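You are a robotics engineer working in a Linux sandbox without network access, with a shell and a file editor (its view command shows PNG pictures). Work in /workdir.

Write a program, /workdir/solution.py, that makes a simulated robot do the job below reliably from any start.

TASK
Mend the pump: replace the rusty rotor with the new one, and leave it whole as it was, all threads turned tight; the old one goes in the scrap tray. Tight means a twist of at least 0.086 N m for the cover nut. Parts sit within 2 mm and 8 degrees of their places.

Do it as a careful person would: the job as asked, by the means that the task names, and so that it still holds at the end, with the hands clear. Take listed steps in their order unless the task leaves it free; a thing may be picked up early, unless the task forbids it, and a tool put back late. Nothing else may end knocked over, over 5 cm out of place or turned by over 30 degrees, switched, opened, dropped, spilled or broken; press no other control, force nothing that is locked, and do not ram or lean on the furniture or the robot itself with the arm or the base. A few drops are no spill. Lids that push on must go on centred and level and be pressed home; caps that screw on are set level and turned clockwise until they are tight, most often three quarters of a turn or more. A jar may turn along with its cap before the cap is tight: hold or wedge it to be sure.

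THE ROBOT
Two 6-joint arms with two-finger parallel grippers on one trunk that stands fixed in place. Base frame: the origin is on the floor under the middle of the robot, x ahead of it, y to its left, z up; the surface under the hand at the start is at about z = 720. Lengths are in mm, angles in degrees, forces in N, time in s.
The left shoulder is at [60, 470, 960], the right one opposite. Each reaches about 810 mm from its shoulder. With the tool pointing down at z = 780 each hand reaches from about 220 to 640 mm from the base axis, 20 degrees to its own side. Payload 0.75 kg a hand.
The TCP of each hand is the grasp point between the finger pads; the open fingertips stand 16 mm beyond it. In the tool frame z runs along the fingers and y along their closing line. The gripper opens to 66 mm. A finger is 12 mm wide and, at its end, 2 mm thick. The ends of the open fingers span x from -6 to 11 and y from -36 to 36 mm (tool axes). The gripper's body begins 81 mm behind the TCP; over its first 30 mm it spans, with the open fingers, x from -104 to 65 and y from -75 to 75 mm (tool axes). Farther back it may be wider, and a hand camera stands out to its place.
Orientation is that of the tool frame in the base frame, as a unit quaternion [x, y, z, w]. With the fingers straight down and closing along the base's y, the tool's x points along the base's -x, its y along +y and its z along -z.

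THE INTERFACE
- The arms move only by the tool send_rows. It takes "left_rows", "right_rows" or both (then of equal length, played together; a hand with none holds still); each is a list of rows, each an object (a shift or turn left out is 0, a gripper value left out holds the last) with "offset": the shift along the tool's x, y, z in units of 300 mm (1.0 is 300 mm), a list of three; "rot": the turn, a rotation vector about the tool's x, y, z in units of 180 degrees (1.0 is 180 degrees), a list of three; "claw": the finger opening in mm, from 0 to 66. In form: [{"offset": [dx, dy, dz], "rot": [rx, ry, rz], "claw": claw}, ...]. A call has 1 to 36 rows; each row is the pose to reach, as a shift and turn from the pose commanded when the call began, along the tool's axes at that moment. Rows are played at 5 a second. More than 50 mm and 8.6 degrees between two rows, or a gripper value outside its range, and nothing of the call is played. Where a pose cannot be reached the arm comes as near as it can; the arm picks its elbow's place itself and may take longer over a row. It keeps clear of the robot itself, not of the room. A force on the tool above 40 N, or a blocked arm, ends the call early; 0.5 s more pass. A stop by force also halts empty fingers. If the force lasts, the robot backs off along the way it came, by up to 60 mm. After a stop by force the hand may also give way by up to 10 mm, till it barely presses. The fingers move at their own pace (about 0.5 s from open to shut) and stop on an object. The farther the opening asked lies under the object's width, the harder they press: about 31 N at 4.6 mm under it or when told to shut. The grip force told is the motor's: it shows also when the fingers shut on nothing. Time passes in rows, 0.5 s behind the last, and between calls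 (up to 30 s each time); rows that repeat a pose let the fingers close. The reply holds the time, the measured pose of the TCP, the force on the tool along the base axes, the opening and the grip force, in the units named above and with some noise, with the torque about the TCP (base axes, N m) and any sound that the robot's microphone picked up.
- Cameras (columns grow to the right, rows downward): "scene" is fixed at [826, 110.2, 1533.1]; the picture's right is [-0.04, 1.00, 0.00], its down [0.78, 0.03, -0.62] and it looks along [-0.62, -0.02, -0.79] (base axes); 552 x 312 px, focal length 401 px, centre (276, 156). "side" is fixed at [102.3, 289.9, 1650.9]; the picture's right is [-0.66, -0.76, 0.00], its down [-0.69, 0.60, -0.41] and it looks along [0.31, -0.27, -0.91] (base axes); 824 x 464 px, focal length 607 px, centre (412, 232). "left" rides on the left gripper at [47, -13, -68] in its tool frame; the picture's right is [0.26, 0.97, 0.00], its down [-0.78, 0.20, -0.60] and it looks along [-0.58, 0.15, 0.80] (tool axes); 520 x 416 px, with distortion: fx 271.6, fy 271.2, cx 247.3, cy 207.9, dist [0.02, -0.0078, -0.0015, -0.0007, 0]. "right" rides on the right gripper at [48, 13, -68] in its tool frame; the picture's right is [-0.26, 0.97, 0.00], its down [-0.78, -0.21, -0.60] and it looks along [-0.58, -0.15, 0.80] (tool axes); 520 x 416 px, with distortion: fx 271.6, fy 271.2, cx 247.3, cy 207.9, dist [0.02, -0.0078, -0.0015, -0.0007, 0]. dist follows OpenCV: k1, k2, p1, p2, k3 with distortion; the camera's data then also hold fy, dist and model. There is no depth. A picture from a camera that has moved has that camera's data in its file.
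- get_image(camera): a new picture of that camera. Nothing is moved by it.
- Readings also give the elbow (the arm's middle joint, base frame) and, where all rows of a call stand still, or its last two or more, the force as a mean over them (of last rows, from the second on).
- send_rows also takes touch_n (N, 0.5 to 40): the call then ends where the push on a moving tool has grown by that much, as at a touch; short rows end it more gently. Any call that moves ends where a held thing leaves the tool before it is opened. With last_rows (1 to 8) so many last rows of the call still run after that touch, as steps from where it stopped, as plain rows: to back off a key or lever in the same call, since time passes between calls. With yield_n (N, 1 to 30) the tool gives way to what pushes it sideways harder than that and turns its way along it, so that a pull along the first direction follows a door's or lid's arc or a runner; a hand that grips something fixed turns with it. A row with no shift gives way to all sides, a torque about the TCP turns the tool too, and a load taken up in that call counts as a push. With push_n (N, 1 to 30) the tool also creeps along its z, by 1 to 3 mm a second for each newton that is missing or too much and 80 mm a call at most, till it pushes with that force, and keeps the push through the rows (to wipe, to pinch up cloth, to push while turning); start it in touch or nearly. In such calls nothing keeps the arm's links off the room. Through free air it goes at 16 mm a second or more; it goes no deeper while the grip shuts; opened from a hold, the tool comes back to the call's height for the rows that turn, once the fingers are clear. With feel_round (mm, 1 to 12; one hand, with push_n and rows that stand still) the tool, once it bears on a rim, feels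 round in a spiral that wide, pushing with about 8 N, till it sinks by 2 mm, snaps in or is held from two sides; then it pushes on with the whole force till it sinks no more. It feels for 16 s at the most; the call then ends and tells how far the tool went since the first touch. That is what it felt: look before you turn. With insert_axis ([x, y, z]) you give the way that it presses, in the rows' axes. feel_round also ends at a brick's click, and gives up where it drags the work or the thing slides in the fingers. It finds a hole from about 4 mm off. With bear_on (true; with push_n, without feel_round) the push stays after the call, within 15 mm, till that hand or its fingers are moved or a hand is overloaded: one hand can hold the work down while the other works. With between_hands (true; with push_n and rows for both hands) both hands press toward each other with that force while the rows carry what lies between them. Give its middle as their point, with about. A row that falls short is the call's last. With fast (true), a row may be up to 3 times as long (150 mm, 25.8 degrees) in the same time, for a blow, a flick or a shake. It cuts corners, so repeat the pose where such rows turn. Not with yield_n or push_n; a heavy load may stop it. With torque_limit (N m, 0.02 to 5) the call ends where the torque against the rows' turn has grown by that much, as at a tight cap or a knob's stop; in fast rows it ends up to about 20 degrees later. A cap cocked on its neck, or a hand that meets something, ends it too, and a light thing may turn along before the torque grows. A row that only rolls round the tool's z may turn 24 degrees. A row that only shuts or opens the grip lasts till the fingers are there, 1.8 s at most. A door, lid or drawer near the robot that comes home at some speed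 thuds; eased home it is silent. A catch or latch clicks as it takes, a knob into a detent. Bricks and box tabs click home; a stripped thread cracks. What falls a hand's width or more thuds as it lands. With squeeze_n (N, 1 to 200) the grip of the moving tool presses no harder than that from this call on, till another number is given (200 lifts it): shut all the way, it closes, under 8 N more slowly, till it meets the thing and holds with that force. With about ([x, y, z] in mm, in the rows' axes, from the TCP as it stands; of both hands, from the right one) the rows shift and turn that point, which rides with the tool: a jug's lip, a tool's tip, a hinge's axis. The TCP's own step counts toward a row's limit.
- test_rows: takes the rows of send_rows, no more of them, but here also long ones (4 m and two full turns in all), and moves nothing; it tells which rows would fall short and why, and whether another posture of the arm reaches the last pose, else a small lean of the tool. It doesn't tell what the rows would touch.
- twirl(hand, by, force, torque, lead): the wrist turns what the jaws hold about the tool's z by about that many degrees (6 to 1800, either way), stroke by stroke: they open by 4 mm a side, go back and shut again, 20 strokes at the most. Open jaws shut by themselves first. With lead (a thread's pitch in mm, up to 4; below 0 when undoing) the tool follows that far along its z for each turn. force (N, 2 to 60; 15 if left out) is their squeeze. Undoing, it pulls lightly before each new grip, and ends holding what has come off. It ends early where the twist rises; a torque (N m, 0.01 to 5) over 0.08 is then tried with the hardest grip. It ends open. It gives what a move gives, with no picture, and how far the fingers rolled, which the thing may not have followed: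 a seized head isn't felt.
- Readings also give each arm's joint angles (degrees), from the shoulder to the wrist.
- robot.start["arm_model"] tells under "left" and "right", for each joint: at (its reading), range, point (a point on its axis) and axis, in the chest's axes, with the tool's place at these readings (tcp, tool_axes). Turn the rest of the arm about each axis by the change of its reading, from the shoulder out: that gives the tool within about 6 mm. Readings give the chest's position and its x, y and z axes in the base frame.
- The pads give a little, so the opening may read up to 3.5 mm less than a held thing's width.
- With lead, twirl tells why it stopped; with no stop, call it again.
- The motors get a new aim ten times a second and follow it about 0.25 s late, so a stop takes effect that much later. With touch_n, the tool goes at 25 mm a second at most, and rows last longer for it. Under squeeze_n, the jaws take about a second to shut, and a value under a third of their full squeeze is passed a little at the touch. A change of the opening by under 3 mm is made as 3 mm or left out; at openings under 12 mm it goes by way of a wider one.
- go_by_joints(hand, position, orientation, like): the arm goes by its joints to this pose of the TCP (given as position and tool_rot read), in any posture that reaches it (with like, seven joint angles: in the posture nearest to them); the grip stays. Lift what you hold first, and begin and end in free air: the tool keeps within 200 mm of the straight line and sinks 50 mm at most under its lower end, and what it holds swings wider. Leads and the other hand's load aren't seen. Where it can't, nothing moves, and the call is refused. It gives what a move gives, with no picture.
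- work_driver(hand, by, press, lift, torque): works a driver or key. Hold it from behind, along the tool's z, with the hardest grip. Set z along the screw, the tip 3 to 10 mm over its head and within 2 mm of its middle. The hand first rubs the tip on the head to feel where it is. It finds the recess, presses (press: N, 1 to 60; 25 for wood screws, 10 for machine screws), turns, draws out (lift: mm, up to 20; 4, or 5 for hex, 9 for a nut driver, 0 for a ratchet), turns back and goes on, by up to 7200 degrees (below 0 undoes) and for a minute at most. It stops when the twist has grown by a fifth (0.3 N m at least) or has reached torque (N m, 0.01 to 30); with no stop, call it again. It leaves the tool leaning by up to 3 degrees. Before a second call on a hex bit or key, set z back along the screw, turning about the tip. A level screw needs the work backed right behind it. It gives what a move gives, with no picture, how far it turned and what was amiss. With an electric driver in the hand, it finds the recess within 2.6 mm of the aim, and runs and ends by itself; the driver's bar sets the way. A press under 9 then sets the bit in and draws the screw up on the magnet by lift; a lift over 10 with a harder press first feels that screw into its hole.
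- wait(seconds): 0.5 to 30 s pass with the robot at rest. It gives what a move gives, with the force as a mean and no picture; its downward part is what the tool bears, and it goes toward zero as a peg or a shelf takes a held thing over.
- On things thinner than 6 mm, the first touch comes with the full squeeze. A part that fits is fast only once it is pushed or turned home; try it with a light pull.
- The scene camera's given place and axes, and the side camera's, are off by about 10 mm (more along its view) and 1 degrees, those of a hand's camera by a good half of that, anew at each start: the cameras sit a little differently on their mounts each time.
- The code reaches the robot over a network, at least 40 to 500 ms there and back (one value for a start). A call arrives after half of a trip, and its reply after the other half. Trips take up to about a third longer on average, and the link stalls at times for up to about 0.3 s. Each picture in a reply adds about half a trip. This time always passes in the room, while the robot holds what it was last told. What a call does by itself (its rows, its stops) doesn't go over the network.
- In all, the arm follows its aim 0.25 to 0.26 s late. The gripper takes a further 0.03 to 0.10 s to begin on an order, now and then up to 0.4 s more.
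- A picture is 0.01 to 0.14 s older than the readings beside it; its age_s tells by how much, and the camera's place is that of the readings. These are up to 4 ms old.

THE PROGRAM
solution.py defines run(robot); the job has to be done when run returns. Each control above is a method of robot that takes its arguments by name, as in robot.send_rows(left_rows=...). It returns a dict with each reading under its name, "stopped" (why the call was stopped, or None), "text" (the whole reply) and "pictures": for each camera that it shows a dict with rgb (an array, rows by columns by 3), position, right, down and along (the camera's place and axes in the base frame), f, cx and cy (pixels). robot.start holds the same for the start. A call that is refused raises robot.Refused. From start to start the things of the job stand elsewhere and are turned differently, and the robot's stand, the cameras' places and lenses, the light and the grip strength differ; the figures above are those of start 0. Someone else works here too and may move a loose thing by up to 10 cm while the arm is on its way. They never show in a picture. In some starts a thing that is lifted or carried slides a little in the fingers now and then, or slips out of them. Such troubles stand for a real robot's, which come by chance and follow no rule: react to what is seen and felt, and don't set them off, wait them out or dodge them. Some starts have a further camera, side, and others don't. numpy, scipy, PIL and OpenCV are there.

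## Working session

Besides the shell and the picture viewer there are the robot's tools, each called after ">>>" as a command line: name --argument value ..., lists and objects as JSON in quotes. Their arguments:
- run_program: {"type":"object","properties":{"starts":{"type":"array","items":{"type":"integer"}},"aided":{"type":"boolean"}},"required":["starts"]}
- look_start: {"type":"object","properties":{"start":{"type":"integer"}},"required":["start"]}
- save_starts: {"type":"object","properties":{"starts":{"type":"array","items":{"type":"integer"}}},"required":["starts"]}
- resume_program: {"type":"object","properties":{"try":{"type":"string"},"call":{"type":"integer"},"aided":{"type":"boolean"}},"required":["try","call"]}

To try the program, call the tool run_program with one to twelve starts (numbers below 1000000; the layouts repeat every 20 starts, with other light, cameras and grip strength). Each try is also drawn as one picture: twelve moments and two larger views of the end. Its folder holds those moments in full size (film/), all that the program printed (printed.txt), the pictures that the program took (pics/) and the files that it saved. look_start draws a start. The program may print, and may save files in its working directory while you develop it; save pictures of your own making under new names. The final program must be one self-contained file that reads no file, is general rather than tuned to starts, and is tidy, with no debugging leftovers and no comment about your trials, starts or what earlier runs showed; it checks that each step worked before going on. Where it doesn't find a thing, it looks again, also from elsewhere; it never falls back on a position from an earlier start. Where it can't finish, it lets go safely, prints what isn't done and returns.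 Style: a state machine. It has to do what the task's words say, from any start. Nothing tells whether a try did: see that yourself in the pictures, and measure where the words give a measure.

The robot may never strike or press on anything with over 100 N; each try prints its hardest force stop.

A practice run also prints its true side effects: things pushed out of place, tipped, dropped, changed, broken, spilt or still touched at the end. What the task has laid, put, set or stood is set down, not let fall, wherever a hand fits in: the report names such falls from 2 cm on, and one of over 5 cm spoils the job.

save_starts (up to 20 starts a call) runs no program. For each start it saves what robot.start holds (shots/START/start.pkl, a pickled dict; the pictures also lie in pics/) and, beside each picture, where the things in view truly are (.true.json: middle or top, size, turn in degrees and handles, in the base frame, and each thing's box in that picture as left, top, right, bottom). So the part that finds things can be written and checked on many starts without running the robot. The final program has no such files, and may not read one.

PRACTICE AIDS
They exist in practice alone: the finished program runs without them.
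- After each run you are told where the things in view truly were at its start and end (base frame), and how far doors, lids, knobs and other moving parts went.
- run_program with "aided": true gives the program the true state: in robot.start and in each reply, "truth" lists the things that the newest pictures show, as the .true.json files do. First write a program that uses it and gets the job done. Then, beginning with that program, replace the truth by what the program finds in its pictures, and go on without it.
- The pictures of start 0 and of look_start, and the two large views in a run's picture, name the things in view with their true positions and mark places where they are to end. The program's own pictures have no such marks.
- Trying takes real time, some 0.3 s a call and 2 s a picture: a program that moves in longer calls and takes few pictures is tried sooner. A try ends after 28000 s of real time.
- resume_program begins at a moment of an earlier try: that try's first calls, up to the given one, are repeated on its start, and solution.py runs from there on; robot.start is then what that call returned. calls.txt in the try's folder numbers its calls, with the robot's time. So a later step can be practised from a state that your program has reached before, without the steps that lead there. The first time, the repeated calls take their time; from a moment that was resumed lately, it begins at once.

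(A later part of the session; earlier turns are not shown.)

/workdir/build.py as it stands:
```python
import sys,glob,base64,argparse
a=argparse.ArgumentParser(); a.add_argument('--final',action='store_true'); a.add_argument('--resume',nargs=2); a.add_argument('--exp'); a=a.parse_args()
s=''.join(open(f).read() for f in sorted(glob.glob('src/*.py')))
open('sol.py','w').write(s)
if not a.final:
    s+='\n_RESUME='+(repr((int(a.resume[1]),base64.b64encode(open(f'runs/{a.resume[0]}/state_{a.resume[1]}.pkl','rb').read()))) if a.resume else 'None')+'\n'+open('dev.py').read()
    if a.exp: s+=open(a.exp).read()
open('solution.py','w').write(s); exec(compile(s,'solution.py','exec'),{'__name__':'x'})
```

```bash
cd /workdir && python lint.py; python build.py --final && wc solution.py && head -80 solution.py && diff -r src bak/v14 && echo same
```

```text
unknown attrs ['start', 'send_rows', 'Refused', 'go_by_joints', 'get_image']
unused defs []
unused attrs []
long []
 1933 11330 96098 solution.py
"""Replace the rusty rotor of the oil pump with the new one.

Lengths are in mm and angles in degrees. Unless said otherwise, places are given in the bench
frame: its origin is on the table under the pump's shaft, y runs through the two studs, z is up.
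A pose is a 4 x 4 matrix.
"""
import copy
import functools
from collections import Counter
from contextlib import contextmanager, suppress

import cv2
import numpy as np
from scipy.spatial.transform import Rotation

# ---------------------------------------------------------------- geometry

UP = np.array([0.0, 0.0, 1.0])
DOWN = np.diag([-1.0, 1.0, -1.0])


class Trouble(Exception):
    """A step didn't work."""


def unit(v):
    return v / np.maximum(np.linalg.norm(v, axis=-1, keepdims=True), 1e-9)


def norm(v):
    return float(np.linalg.norm(v))


def turn(vector):
    """The rotation matrix of a rotation vector."""
    return cv2.Rodrigues(np.radians(np.array(vector, float)))[0]


def turn_vector(matrix):
    return Rotation.from_matrix(matrix).as_rotvec(degrees=True)


def turn_y(angle):
    return turn([0, angle, 0])


def turn_z(angle):
    return turn([0, 0, angle])


def wrap(angle, period=360.0):
    return (angle + period / 2) % period - period / 2


def pose(place=(0, 0, 0), rotation=np.eye(3)):
    result = np.eye(4)
    result[:3, :3], result[:3, 3] = rotation, place
    return result


def inverse(a):
    return pose(-a[:3, :3].T @ a[:3, 3], a[:3, :3].T)


def apply(a, points):
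    return np.asarray(points, float) @ a[:3, :3].T + a[:3, 3]


def apply_each(poses, points):
    return points @ poses[:, :3, :3].transpose(0, 2, 1) + poses[:, None, :3, 3]


def nudged(a, change):
    """The pose shifted by change[:3] and turned about its own origin by change[3:]."""
    return pose(a[:3, 3] + change[:3], turn(change[3:6]) @ a[:3, :3])


def difference(a, b):
    """The change that nudges b into a."""
    return np.r_[a[:3, 3] - b[:3, 3], turn_vector(a[:3, :3] @ b[:3, :3].T)]
same
```

```bash
cd /workdir && sed -n 80,640p solution.py
```

```text
    return np.r_[a[:3, 3] - b[:3, 3], turn_vector(a[:3, :3] @ b[:3, :3].T)]


def raised(a, height):
    return pose([0, 0, height]) @ a


def turned(a, angle):
    """The pose turned about its own z."""
    return a @ pose(rotation=turn_z(angle))


def heading(v):
    return float(np.degrees(np.arctan2(v[1], v[0])))


def yaw_of(a):
    return heading(a[:3, 0])


def tilt_of(a):
    return float(np.degrees(np.arccos(np.clip(a[2, 2], -1, 1))))


def circle(radius, centre=(0, 0), corners=32):
    angles = np.arange(corners) * 2 * np.pi / corners
    return np.c_[np.cos(angles), np.sin(angles)] * radius + centre


def rectangle(half_x, half_y, centre=(0, 0)):
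    return np.array([(-1, -1), (1, -1), (1, 1), (-1, 1)]) * [float(half_x), half_y] + centre


def hull(points):
    return points[cv2.convexHull(points.astype(np.float32), returnPoints=False)[:, 0]]


def grid(xs, ys, zs):
    return np.stack(np.meshgrid(xs, ys, zs, indexing="ij"), -1).reshape(-1, 3).astype(float)


# ---------------------------------------------------------------- pictures and edge fitting

class View:
    """An undistorted picture with its camera's pose and the colour maps that edges are sought in."""

    def __init__(self, picture):
        self.optics = np.array([[picture["f"], 0, picture["cx"]],
                                [0, picture.get("fy", picture["f"]), picture["cy"]], [0, 0, 1.0]])
        u, _, v = np.linalg.svd(np.array([picture["right"], picture["down"], picture["along"]]).T)
        self.camera = pose(picture["position"], u @ v)
        self.size = np.array(picture["rgb"].shape[1::-1])
        self.joints, self.shows_pump = None, False
        sources = cv2.initUndistortRectifyMap(self.optics, np.array(picture.get("dist", np.zeros(5)), float),
                                              None, self.optics, self.size.tolist(), cv2.CV_32FC1)
        image = cv2.GaussianBlur(picture["rgb"].astype(np.float32), (0, 0), 0.7)
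        image = cv2.remap(image, *sources, cv2.INTER_LANCZOS4, borderMode=cv2.BORDER_REPLICATE)
        high, low = image.max(2), image.min(2)
        grey = (high - low < 0.2 * high) & (low > 80) & (high < 245)
        if grey.sum() > 500:
            image *= 170 / np.median(image[grey], 0)
        red, green, blue = cv2.split(image)
        light = (red + green + blue) / 3
        self.maps = {"light": light, "dark": -light, "any": light, "value": image.max(2),
                     "blue": np.maximum(blue - red, 0), "red": np.maximum(red - green, 0),
                     "brass": np.maximum(green - blue, 0), "free": np.ones_like(light),
                     "rust": np.maximum(np.minimum(red - green, 4 * (green - blue)), 0)}

    def project(self, points, camera=None):
        camera = self.camera if camera is None else camera
        rays = (points - camera[:3, 3]) @ (camera[:3, :3] @ self.optics.T)
        return rays[..., :2] / np.maximum(rays[..., 2:], 1)

    def sample(self, image, pixels):
        """Values of a map, given by name or as an array, at pixels; 0 outside the picture."""
        image = self.maps[image] if isinstance(image, str) else image
        flat = np.clip(pixels, -9, 9000).reshape(-1, 2)
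        block = np.zeros((len(flat) // 256 + 1, 256, 2), np.float32)
        block.reshape(-1, 2)[:len(flat)] = flat
        values = cv2.remap(image, block, None, cv2.INTER_LINEAR).reshape(-1, *image.shape[2:])
        return values[:len(flat)].reshape(pixels.shape[:-1] + image.shape[2:])

    def shows(self, pixels):
        within = np.all((pixels > 3) & (pixels < self.size - 4), axis=-1)
        return within & (self.sample("free", pixels) > 0.99)

    def share(self, colour, least, full):
        """A map from 0 to 1 of how clearly each pixel has a colour."""
        ratio = self.maps[colour] / (self.maps["light"] + 10)
        return np.clip((ratio - least) / (full - least), 0, 1)

    def plainness(self):
        """A map that is 1 where the picture is an even grey, like the table."""
        smooth = cv2.medianBlur(np.clip(self.maps["light"], 0, 255).astype(np.uint8), 7).astype(np.float32)
        slope = cv2.morphologyEx(smooth, cv2.MORPH_GRADIENT, np.ones((5, 5)))
        tint = cv2.blur(self.maps["value"] - self.maps["light"], (3, 3))
        return ((np.maximum(slope, tint) < 0.11 * (smooth + 20)) & (smooth > 75)).astype(np.float32)

    def grain(self, colour, blur):
        """A map of the way that edges run near each pixel, as cosine and sine of twice its angle, and of "free"."""
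        if (colour, blur) not in self.maps:
            x, y = (cv2.Sobel(self.maps[colour], cv2.CV_32F, k, 1 - k) / 8 for k in (1, 0))
            field = (x + 1j * y) ** 2 / (x * x + y * y + 16) * self.maps["free"]
            layers = np.dstack([field.real, field.imag, self.maps["free"]]).astype(np.float32)
            self.maps[colour, blur] = cv2.GaussianBlur(layers, (0, 0), blur)
        return self.maps[colour, blur]

    def beside(self, shapes, margin, camera=None):
        """A map that is 0 on and near convex shapes, each given by its corners, and 1 elsewhere."""
        mask = np.ones_like(self.maps["free"])
        for corners in shapes:
            outline = cv2.convexHull(np.clip(self.project(corners, camera), -9000, 9000).astype(np.int32))
            cv2.fillConvexPoly(mask, outline, 0)
            cv2.polylines(mask, [outline], True, 0, 2 * margin + 1)
        return mask

    def without(self, shapes):
        """A copy in which convex shapes, each given by its corners, count as hidden."""
        view = copy.copy(self)
        view.maps = {name: image for name, image in self.maps.items() if isinstance(name, str)}
        view.maps["free"] = self.maps["free"] * self.beside(shapes, 2)
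        return view

    def find_edges(self, camera, colour, points, outward, along, reach):
        """Seek the edge across the outline at each point: whether found, where, and its normal."""
        pixels = self.project(points, camera)
        tangent = unit(self.project(points + 0.1 * along, camera) - pixels)
        normal = np.c_[tangent[:, 1], -tangent[:, 0]]
        away = self.project(points + 0.1 * outward, camera) - pixels
        normal *= np.where((away * normal).sum(1) < 0, -1, 1)[:, None]
        steps = np.arange(-reach - 1, reach + 1.01, 0.5)
        line = pixels[:, None] + steps[None, :, None] * normal[:, None]
        profile = sum(self.sample(colour, line + k * tangent[:, None]) for k in (-1, 0, 1)) / 3
        drop = (profile[:, :-4] - profile[:, 4:]) * self.shows(line[:, 2:-2])
        drop, steps = np.abs(drop) if colour == "any" else drop, steps[2:-2]
        best = np.argmax(drop * np.exp(-0.5 * (steps / reach) ** 2), 1)
        inner = np.clip(best, 1, len(steps) - 2)
        before, peak, after = (drop[np.arange(len(points)), inner + k] for k in (-1, 0, 1))
        fraction = 0.5 * (before - after) / np.minimum(before - 2 * peak + after, -1e-6)
        offset = steps[inner] + 0.5 * np.clip(fraction, -1, 1)
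        found = (best == inner) & (peak > (6 if colour == "any" else 9)) & (before > 0) & (after > 0)
        return found, pixels + offset[:, None] * normal, normal


class Solid:
    """A prism, or a tapered one, between two counter-clockwise polygons.

    colour names the map in which its edges show; without one it only hides other solids.
    edges tells which of them are used: its "outline", the "rim" of its top, or "all" sharp ones.
    """

    def __init__(self, polygon, low, high, colour=None, edges="outline", step=2.0, upper=None):
        self.colour, self.edges, self.flat = colour, edges, high - low < 0.1
        count = len(polygon)
        foot = np.c_[polygon, np.full(count, float(low))]
        top = np.c_[polygon if upper is None else upper, np.full(count, float(high))]
        self.corners = np.r_[foot, top]
        self.normals = np.r_[unit(np.cross(np.roll(foot, -1, 0) - foot, top - foot)), [-UP, UP]]
        self.offsets = (self.normals * np.r_[foot, foot[:1], top[:1]]).sum(1)
        points, along, faces = [], [], []
        for ring, cap in ((foot, count), (top, count + 1)):
            sides = np.roll(ring, -1, 0) - ring
            run = np.r_[0, np.cumsum(np.linalg.norm(sides, axis=1))]
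            marks = np.arange(step / 2, run[-1], step)
            side = np.searchsorted(run, marks) - 1
            points.append(ring[side] + unit(sides[side]) * (marks - run[side])[:, None])
            along.append(unit(sides[side]))
            faces.append(np.c_[side, np.full(len(side), cap)])
        for share in np.arange(step / 2, high - low, step) / (high - low):
            points.append(foot + share * (top - foot))
            along.append(unit(top - foot))
            faces.append(np.c_[np.arange(count), np.roll(np.arange(count), 1)])
        self.points, self.along, self.faces = map(np.concatenate, (points, along, faces))

    def at(self, place, plain=False):
        """A copy that stands at a pose; a plain one only hides others."""
        moved = copy.copy(self)
        moved.colour = None if plain else self.colour
        moved.corners, moved.points = apply(place, self.corners), apply(place, self.points)
        moved.normals, moved.along = self.normals @ place[:3, :3].T, self.along @ place[:3, :3].T
        moved.offsets = self.offsets + moved.normals @ place[:3, 3]
        return moved

    def outline(self, eye):
        front = (self.normals @ eye > self.offsets)[self.faces]
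        normals = self.normals[self.faces]
        if self.edges == "rim":
            facing = self.normals[-1] @ unit(eye - self.corners[-1]) > 0.25  # seen edge-on, it matches any line
            chosen = (self.faces[:, 1] == len(self.normals) - 1) & facing
            return self.points[chosen], normals[chosen, 0], self.along[chosen]
        chosen = front[:, 0] != front[:, 1]
        if self.edges == "all":
            chosen |= front.all(1) & ((normals[:, 0] * normals[:, 1]).sum(1) < 0.6)
        return self.points[chosen], unit(normals[chosen].sum(1)), self.along[chosen]

    def contains(self, point):
        return bool(np.all(self.normals @ point < self.offsets))

    def hides(self, points, eye, margin=1.0):
        gap = points @ self.normals.T - self.offsets
        gap[:, :-2] -= np.minimum(margin, gap.max(1) - 0.2)[:, None]
        rate = (eye - points) @ self.normals.T
        crossing = -gap / np.where(np.abs(rate) < 1e-9, 1e-9, rate)
        enter = np.where(rate < 0, crossing, 0).max(1)
        return enter < np.where(rate >= 0, crossing, 1).min(1) - 1e-6


def visible_edges(view, solids, camera, framed=True):
    """Yield colour, points, outward and along directions of each outline that the view shows."""
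    eye = camera[:3, 3]
    for solid in solids:
        if solid.colour:
            points, outward, along = solid.outline(eye)
            seen = view.shows(view.project(points, camera)) if framed else np.ones(len(points), bool)
            for other in solids:
                if other is not solid and not other.flat:
                    seen &= ~other.hides(points, eye)
            if seen.any():
                yield solid.colour, points[seen], outward[seen], along[seen]


class Fit:
    """Fits parameters so that the outlines of solids lie on the edges in pictures.

    Each shot is a view, solids, and a function that gives the camera's pose in the solids' frame
    from the parameters. The result is values with their covariance; hits counts the outline points
    that lie on an edge, and score is their share of the visible ones.
    """

    def __init__(self, shots, prior, covariance, reaches, guess=None):
        self.values = np.array(prior if guess is None else guess, float)
        self.covariance, self.hits, self.score = covariance, 0, 0.0
        belief = np.linalg.inv(covariance)
        for reach in reaches:
            self.matches, self.visible = self._match(shots, reach)
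            if not self.matches:
                return
            scale = max(reach / 5, 0.4)
            for _ in range(3):
                errors = self._errors(self.values)
                slopes = np.array([(self._errors(self.values + step) - errors) * 1e3
                                   for step in np.eye(len(prior)) * 1e-3]).T
                weighted = slopes.T / (9 * (scale ** 2 + errors ** 2))
                self.covariance = np.linalg.inv(weighted @ slopes + belief)
                self.values -= self.covariance @ (weighted @ errors + belief @ (self.values - prior))
        self.hits = int((np.abs(self._errors(self.values)) < 1.0).sum())
        self.score = self.hits / max(self.visible, 60)

    def _match(self, shots, reach):
        matches, expected = [], 0
        for view, solids, camera_of in shots:
            camera, pieces = camera_of(self.values), []
            for colour, points, outward, along in visible_edges(view, solids, camera):
                found, pixels, normal = view.find_edges(camera, colour, points, outward, along, reach)
                expected += len(points)
                if found.any():
                    pieces.append((points[found], pixels[found], normal[found]))
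            if pieces:
                matches.append((view, camera_of, *map(np.concatenate, zip(*pieces))))
        return matches, expected

    def _errors(self, values):
        return np.concatenate([((view.project(points, camera_of(values)) - pixels) * normal).sum(1)
                               for view, camera_of, points, pixels, normal in self.matches])


def spread(*deviations):
    return np.diag(np.square(np.hstack(deviations).astype(float)))


def fit_pose(views, solids, place, doubt, reaches=(6, 4, 2, 2), axes=np.eye(3)):
    """Refine a thing's pose; doubt is how far it may be shifted and turned, along the given axes."""
    def moved(change):
        return nudged(place, np.r_[axes @ change[:3], axes @ change[3:]])

    shots = [(view, solids, lambda change, view=view: inverse(moved(change)) @ view.camera) for view in views]
    fit = Fit(shots, np.zeros(6), spread(doubt), reaches)
    fit.pose = moved(fit.values)
    return fit


def likeness(views, solids, place, shifts, turns=np.eye(3), blur=1.2):
    """How well the views' edges run along a thing's outline, when it is shifted and turned a little from a pose."""
    agreeing, shown = np.zeros(len(shifts)), 1
    for view in views:
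        camera = inverse(place) @ view.camera
        outlines = list(visible_edges(view, solids, camera, framed=False))
        total = sum(len(points) for _, points, _, _ in outlines)
        stride = total // 50 + 1
        for colour, points, _, along in outlines:
            points, along = (v[::stride] @ (turns @ place[:3, :3]).swapaxes(-1, -2) for v in (points, along))
            points = points + place[:3, 3]
            way = (unit(view.project(points + along) - view.project(points)) @ [1j, -1]) ** 2
            grain = view.sample(view.grain(colour, blur), view.project(shifts[:, None] + points))
            agreeing = agreeing + (grain[..., 0] * way.real + grain[..., 1] * way.imag).sum(1) * stride / total
            shown = shown + grain[..., 2].sum(1) * stride / total
    return agreeing / shown


def best_views(views, places):
    """The four views that show some places most fully and closely."""
    shares = [(view.shows(view.project(places)).mean(), view) for view in views]
    shares.sort(key=lambda pair: -pair[0] / norm(pair[1].camera[:3, 3] - places.mean(0)))
    return [view for share, view in shares[:4] if share > 0.3]


def likeliest(scored, count):
    return [place for _, place in sorted(scored, key=lambda pair: -pair[0])[:count]]


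def shaken_home(views, solids, places, freedom, count):
    """The likeliest of some rough poses, each improved by ever smaller random shifts and turns."""
    chance, corners = np.random.default_rng(0), np.vstack([solid.corners for solid in solids])
    found = []
    for place in places:
        showing = best_views(views, apply(place, corners))
        for blur in (2.5, 2.5, 1.8, 1.8, 1.2, 1.2) if all(freedom) else (1.2, 1.2):
            changes = chance.normal(size=(400, 6)) * np.linspace(0, blur - 0.3, 400)[:, None] * freedom
            turns = Rotation.from_rotvec(changes[:, 3:], degrees=True).as_matrix()
            changes[:, :3] += (np.eye(3) - turns) @ place[:3, :3] @ corners.mean(0)
            scores = likeness(showing, solids, place, changes[:, :3], turns, blur)
            place = nudged(place, changes[scores.argmax()])
        found.append((scores.max(), place))
    return likeliest(found, count)


def likely_poses(views, solids, rests, places, count, blur=1.2):
    """The poses in which a thing looks likeliest, of the given rests shifted to the given places."""
    tiles = np.unique(places[:, :2] // 60, axis=0, return_inverse=True)[1].ravel()
    found = []
    for tile in np.unique(tiles):
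        near = places[tiles == tile]
        middle = near.mean(0)
        showing = best_views(views, near)
        for rest in rests if showing else ():
            scores = likeness(showing, solids, pose(middle) @ rest, near - middle, blur=blur)
            found.append((scores.max(), pose(near[scores.argmax()]) @ rest))
    return likeliest(found, count)


# ---------------------------------------------------------------- shapes of the things

STUD_Y = 48.1
STUD_TOP = 74.0
BODY_TOP = 54.0
COVER_TOP = 62.0
ROTOR_FOOT = 30.0
ECCENTRICITY = 3.2
TRAY_FLOOR = 4.0
FINGER_END = 15.6


def rotor_outline():
    """The four lobes: a trochoid, shrunk by the radius of the ring's teeth and some play."""
    angles = np.arange(64) * np.pi / 32
    tooth, normal = (26.2 * np.exp(1j * angles) + k * ECCENTRICITY * np.exp(5j * angles) for k in (1, 5))
    points = tooth - 11.5 * normal / np.abs(normal)
    return np.c_[points.real, points.imag]


def ring_outline():
    """The hollow of the ring: a circle with five round teeth, one of them on +y."""
    angles = np.radians(wrap(np.arange(180) * 2.0 - 90, 72))
    tooth = 26.2 * np.cos(angles) - np.sqrt(np.maximum(10.7 ** 2 - (26.2 * np.sin(angles)) ** 2, 0))
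    return circle(1, corners=180) * np.where(np.abs(angles) < 0.42, np.minimum(tooth, 22), 22)[:, None]


def rounded(half_x, half_y, radius=11):
    arcs = circle(radius, corners=16)
    return np.array([corner + arcs[(4 * k + 8 + step) % 16] for k, corner in
                     enumerate(rectangle(half_x - radius, half_y - radius)) for step in range(5)])


def contour(outline, height, step=1.5):
    return Solid(outline, height, height + 0.05, "any", "rim", step)


STUDS = [(0, -STUD_Y), (0, STUD_Y)]
LOZENGE = hull(np.vstack([circle(36.9, corners=72)] + [circle(10.9, stud) for stud in STUDS]))
LOBES = rotor_outline()
HOUSING = [Solid(rectangle(41.75, 71.7), 0, 9.4, "blue", step=3), Solid(rectangle(36, 24, (26, 0)), 10, 36),
           Solid(LOZENGE, 30, BODY_TOP - 4.5), contour(LOZENGE, BODY_TOP, 2),
           *(Solid(circle(4, stud), BODY_TOP, STUD_TOP) for stud in STUDS)]
RING = [contour(ring_outline(), 0)]
STUD_HOLES = [circle(4.5, stud) for stud in STUDS]
COVER = [Solid(LOZENGE, 0, 8, "any", "rim"), Solid(circle(13.8), 8, 24), contour(circle(7.8), 24),
         *(contour(hole, 8) for hole in STUD_HOLES),
         *(contour(outline, 0, 2).at(pose(rotation=DOWN)) for outline in (LOZENGE, circle(7.8), *STUD_HOLES))]
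BOSS = [*(solid.at(pose(), True) for solid in COVER[:2]), COVER[2], contour(circle(13.8), 24)]
NUT = [Solid(circle(8.5), 0, 1.5, "brass", step=1), Solid(circle(7.5, corners=6), 2.2, 10.4, "brass", step=1),
       Solid(circle(7.5, corners=6), 2.2, 10.4, "any", "all", 1), contour(circle(4.2), 11, 1)]
TRAY = [Solid(rounded(67, 57.5), 1.5, 28.5, "red", step=4, upper=rounded(70.3, 60.1))]
TRAY_BULK = [Solid(rectangle(70, 60), 0, TRAY_FLOOR),
             *(Solid(rectangle(3, 60, (x, 0)), 0, 30) for x in (-67, 67)),
             *(Solid(rectangle(70, 3, (0, y)), 0, 30) for y in (-57, 57))]
KITCHEN_ROLL = [Solid(circle(56, corners=48), 0, 230, "any", step=6)]


def rotor(colour, edges):
    cores = [hull(LOBES[np.abs(LOBES[:, k]) < 4.5]) for k in (0, 1)] + [circle(15, corners=4)]
    return [Solid(circle(6.5), 0, 10, colour), Solid(LOBES, 10, 24, colour, edges, 1.5),
            Solid(circle(6.5), 24, 61.6, colour, edges, 1.5), *(Solid(core, 10, 24) for core in cores)]


def fingers(opening, length=22.0, colour=None):
    """The tapered ends of the two fingers, in the tool frame."""
    def section(side, back):
        x0, x1 = -2.1 - 0.348 * back, 7.81 + 0.198 * back
        y0, y1 = opening / 2 - 0.05 + 0.092 * back, opening / 2 + 1.67 + 0.432 * back
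        return rectangle((x1 - x0) / 2, (y1 - y0) / 2, ((x0 + x1) / 2, side * (y0 + y1) / 2))

    solids = [Solid(section(side, length), FINGER_END - length, FINGER_END, colour, step=0.8,
                    upper=section(side, 0)) for side in (-1, 1)]
    for solid in solids:
        real = solid.points[:, 2] > FINGER_END - length + 0.1
        solid.points, solid.along, solid.faces = solid.points[real], solid.along[real], solid.faces[real]
    return solids


def finger_bulk(opening):
    """The corners of four convex pieces that hold all of the fingers, in the tool frame."""
    sections = ((45, (-18, 16.7), (4, 21)), (55, (-30, 21.5), (8, 38)), (72, (-36, 21), (6, 60)))
    root = np.array([(x, opening / 2 + y, FINGER_END - back) for back, xs, ys in sections for x in xs for y in ys])
    return [finger.corners for finger in fingers(opening, 55)] + [root, root * [1, -1, 1]]


def pump_likeness(view, places):
    """How much of the pump's blue plate the view shows at each pose."""
    floor = grid(np.arange(-57, 58, 7.6), np.arange(-87, 88, 7.9), [9])
    blue = view.share("blue", 0.15, 0.45)
    eye = apply(inverse(places[len(places) // 2]), view.camera[:3, 3])
    plate = (np.abs(floor[:, 0]) < 42) & (np.abs(floor[:, 1]) < 72) & ~HOUSING[2].hides(floor, eye)
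    return view.sample(blue, view.project(apply_each(places, floor))) @ np.where(plate, 1.0, -1.0) / max(plate.sum(), 1)


def shifted_poses(places, rotation=np.eye(3)):
    result = np.tile(pose(rotation=rotation), (len(places), 1, 1))
    result[:, :3, 3] = places
    return result


def find_pump(views, table_height):
    """The pump's rough pose in the frame of the views' cameras: a rusty spot over a blue plate."""
    places = grid(np.arange(180, 680, 3), np.arange(-450, 450, 3), [table_height])
    rust = 0
    for view in views:
        brown = view.share("red", 0.25, 0.5) * view.share("brass", 0.05, 0.15)
        spot = cv2.GaussianBlur(brown, (0, 0), 2) - cv2.GaussianBlur(brown, (0, 0), 8)
        rust = np.maximum(rust, view.sample(spot, view.project(places + 87 * UP)))
    best, best_score = None, 0.15
    for _ in range(8):
        centre = places[rust.argmax()]
        rust[np.linalg.norm(places - centre, axis=1) < 25] = 0
        near = centre + grid(np.arange(-40, 41, 5), np.arange(-40, 41, 5), [0])
        for yaw in range(-90, 90, 5):
            scores = np.array([pump_likeness(view, shifted_poses(near, turn_z(yaw))) for view in views])
            weights = np.maximum(scores.max(1), 0) ** 2
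            if weights.sum() > best_score:
                place = np.average(near[scores.argmax(1)], 0, weights)
                best, best_score = pose(place, turn_z(yaw)), weights.sum()
    if best is None:
        raise Trouble("the pump isn't to be seen")
    return best


# ---------------------------------------------------------------- an arm with its hand camera

UPPER_ARM = np.array([59.55, 0.0, 300.0])
FOREARM = 300.0
HAND = 199.7
JOINT_LOW = np.array([-170, -100, 22, -170, -100, -172])
JOINT_HIGH = np.array([170, 69, 175, 170, 124, 172])
BEARING = np.array([0, 1, 0.5, 0, 0, 0])


class Arm:
    """Moves one hand in the bench frame, though its joints are soft, sticky and misread.

    The calibration holds six joint offsets, a shift of the arm's foot, and the shift and turn of
    the camera on its mount. Every sight of the pump or the fingers refines it.
    """

    def __init__(self, robot, name):
        self.robot, self.name = robot, name
        self.sign = -1 if name == "left" else 1
        start = robot.start
        self.shoulder = np.add(start["arm_model"][name]["point"][1], np.round(start["chest position"]))
        self._read(start)
        self.command, self.command_known = self._forward(self.joints), False
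        self.mount = inverse(self.command) @ View(start["pictures"][name]).camera
        self.held, self.grip = None, None
        self.set_bench(pose())

    def set_bench(self, bench):
        """Work in this frame from now on, with a fresh calibration."""
        self.base = inverse(bench)
        self.calibration = np.zeros(15)
        self.doubt = spread([4, 0.7, 1, 3, 3, 4], [30, 30, 10], [8] * 3, [0.7] * 3)

    # Kinematics and readings

    def _forward(self, joints):
        axes = turn_z(self.sign * joints[0]) @ turn_y(joints[1])
        place = self.shoulder + axes @ UPPER_ARM
        axes = axes @ turn_y(joints[2])
        place = place + axes[:, 2] * FOREARM
        axes = axes @ turn_z(self.sign * joints[3]) @ turn_y(joints[4]) @ turn_z(self.sign * joints[5])
        return pose(place + axes[:, 2] * HAND, axes)

    def _backward(self, tool):
        """The joint angles for a pose, or for each of a stack of poses."""
        x, y, z = (tool[..., :3, 3] - HAND * tool[..., :3, 2] - self.shoulder).T
        upper, crank = norm(UPPER_ARM), np.arctan2(UPPER_ARM[0], UPPER_ARM[2])
        bend = np.arccos(np.clip((x * x + y * y + z * z - upper ** 2 - FOREARM ** 2) / (2 * upper * FOREARM), -1, 1))
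        lean = np.arctan2(np.hypot(x, y), z) - np.arctan2(FOREARM * np.sin(bend), upper + FOREARM * np.cos(bend))
        swing = np.arctan2(y, x)
        forearm = Rotation.from_euler("ZY", np.array([swing, lean + bend]).T)
        rest = (forearm.inv().as_matrix() @ tool[..., :3, :3]).T
        return np.degrees([self.sign * swing, lean - crank, bend + crank,
                           self.sign * np.arctan2(rest[2, 1], rest[2, 0]), np.arccos(np.clip(rest[2, 2], -1, 1)),
                           self.sign * np.arctan2(rest[1, 2], -rest[0, 2])]).T

    def _slopes(self, joints):
        here = self._forward(joints)
        return np.array([difference(self._forward(joints + step), here) for step in np.eye(6) * 1e-3]).T * 1e3

    def _read(self, reply):
        """Take in a reply; the tool's pose sharpens the coarsely rounded joint angles."""
        self.reply = {key: value for key, value in reply.items() if key != "pictures"}
        joints = np.delete(reply[self.name + "_joint angles"], 2)
        tool = pose(reply[self.name + "_position"], Rotation.from_quat(reply[self.name + "_tool_rot"]).as_matrix())
        slopes = self._slopes(joints)
        error = difference(tool, self._forward(joints))
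        self.joints = joints + np.linalg.solve(slopes.T @ slopes + 4 * np.eye(6), slopes.T @ error)
        self.opening = reply[self.name + "_width"]
        self.pull, self.twist = -reply[self.name + "_contact_force"][2], reply[self.name + "_torque"][2]

    def _tool(self, calibration, joints):
        return pose(calibration[6:9]) @ self.base @ self._forward(joints + calibration[:6])

    def _lens(self, calibration):
        return nudged(self.mount, calibration[9:])

    @property
    def tool(self):
        """Where the tool truly is."""
        return self._tool(self.calibration, self.joints)

    def joints_for(self, goal):
        return wrap(self._backward(inverse(pose(self.calibration[6:9]) @ self.base) @ goal) - self.calibration[:6])

    def reaches(self, goal, spare=0.0):
        joints = self.joints_for(goal)
        return np.all((joints > JOINT_LOW + spare) & (joints < JOINT_HIGH - spare * (np.arange(6) == 5)), axis=-1)

    def within_reach(self, goal):
        """The pose drawn toward the shoulder, stood more upright and rolled off the wrist's stop, as far as needed."""
        inward = unit((apply(self.base, self.shoulder) - goal[:3, 3]) * [1, 1, 0])
        for _ in range(100):
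            joints = self.joints_for(goal)
            if joints[2] < JOINT_LOW[2] + 8:
```

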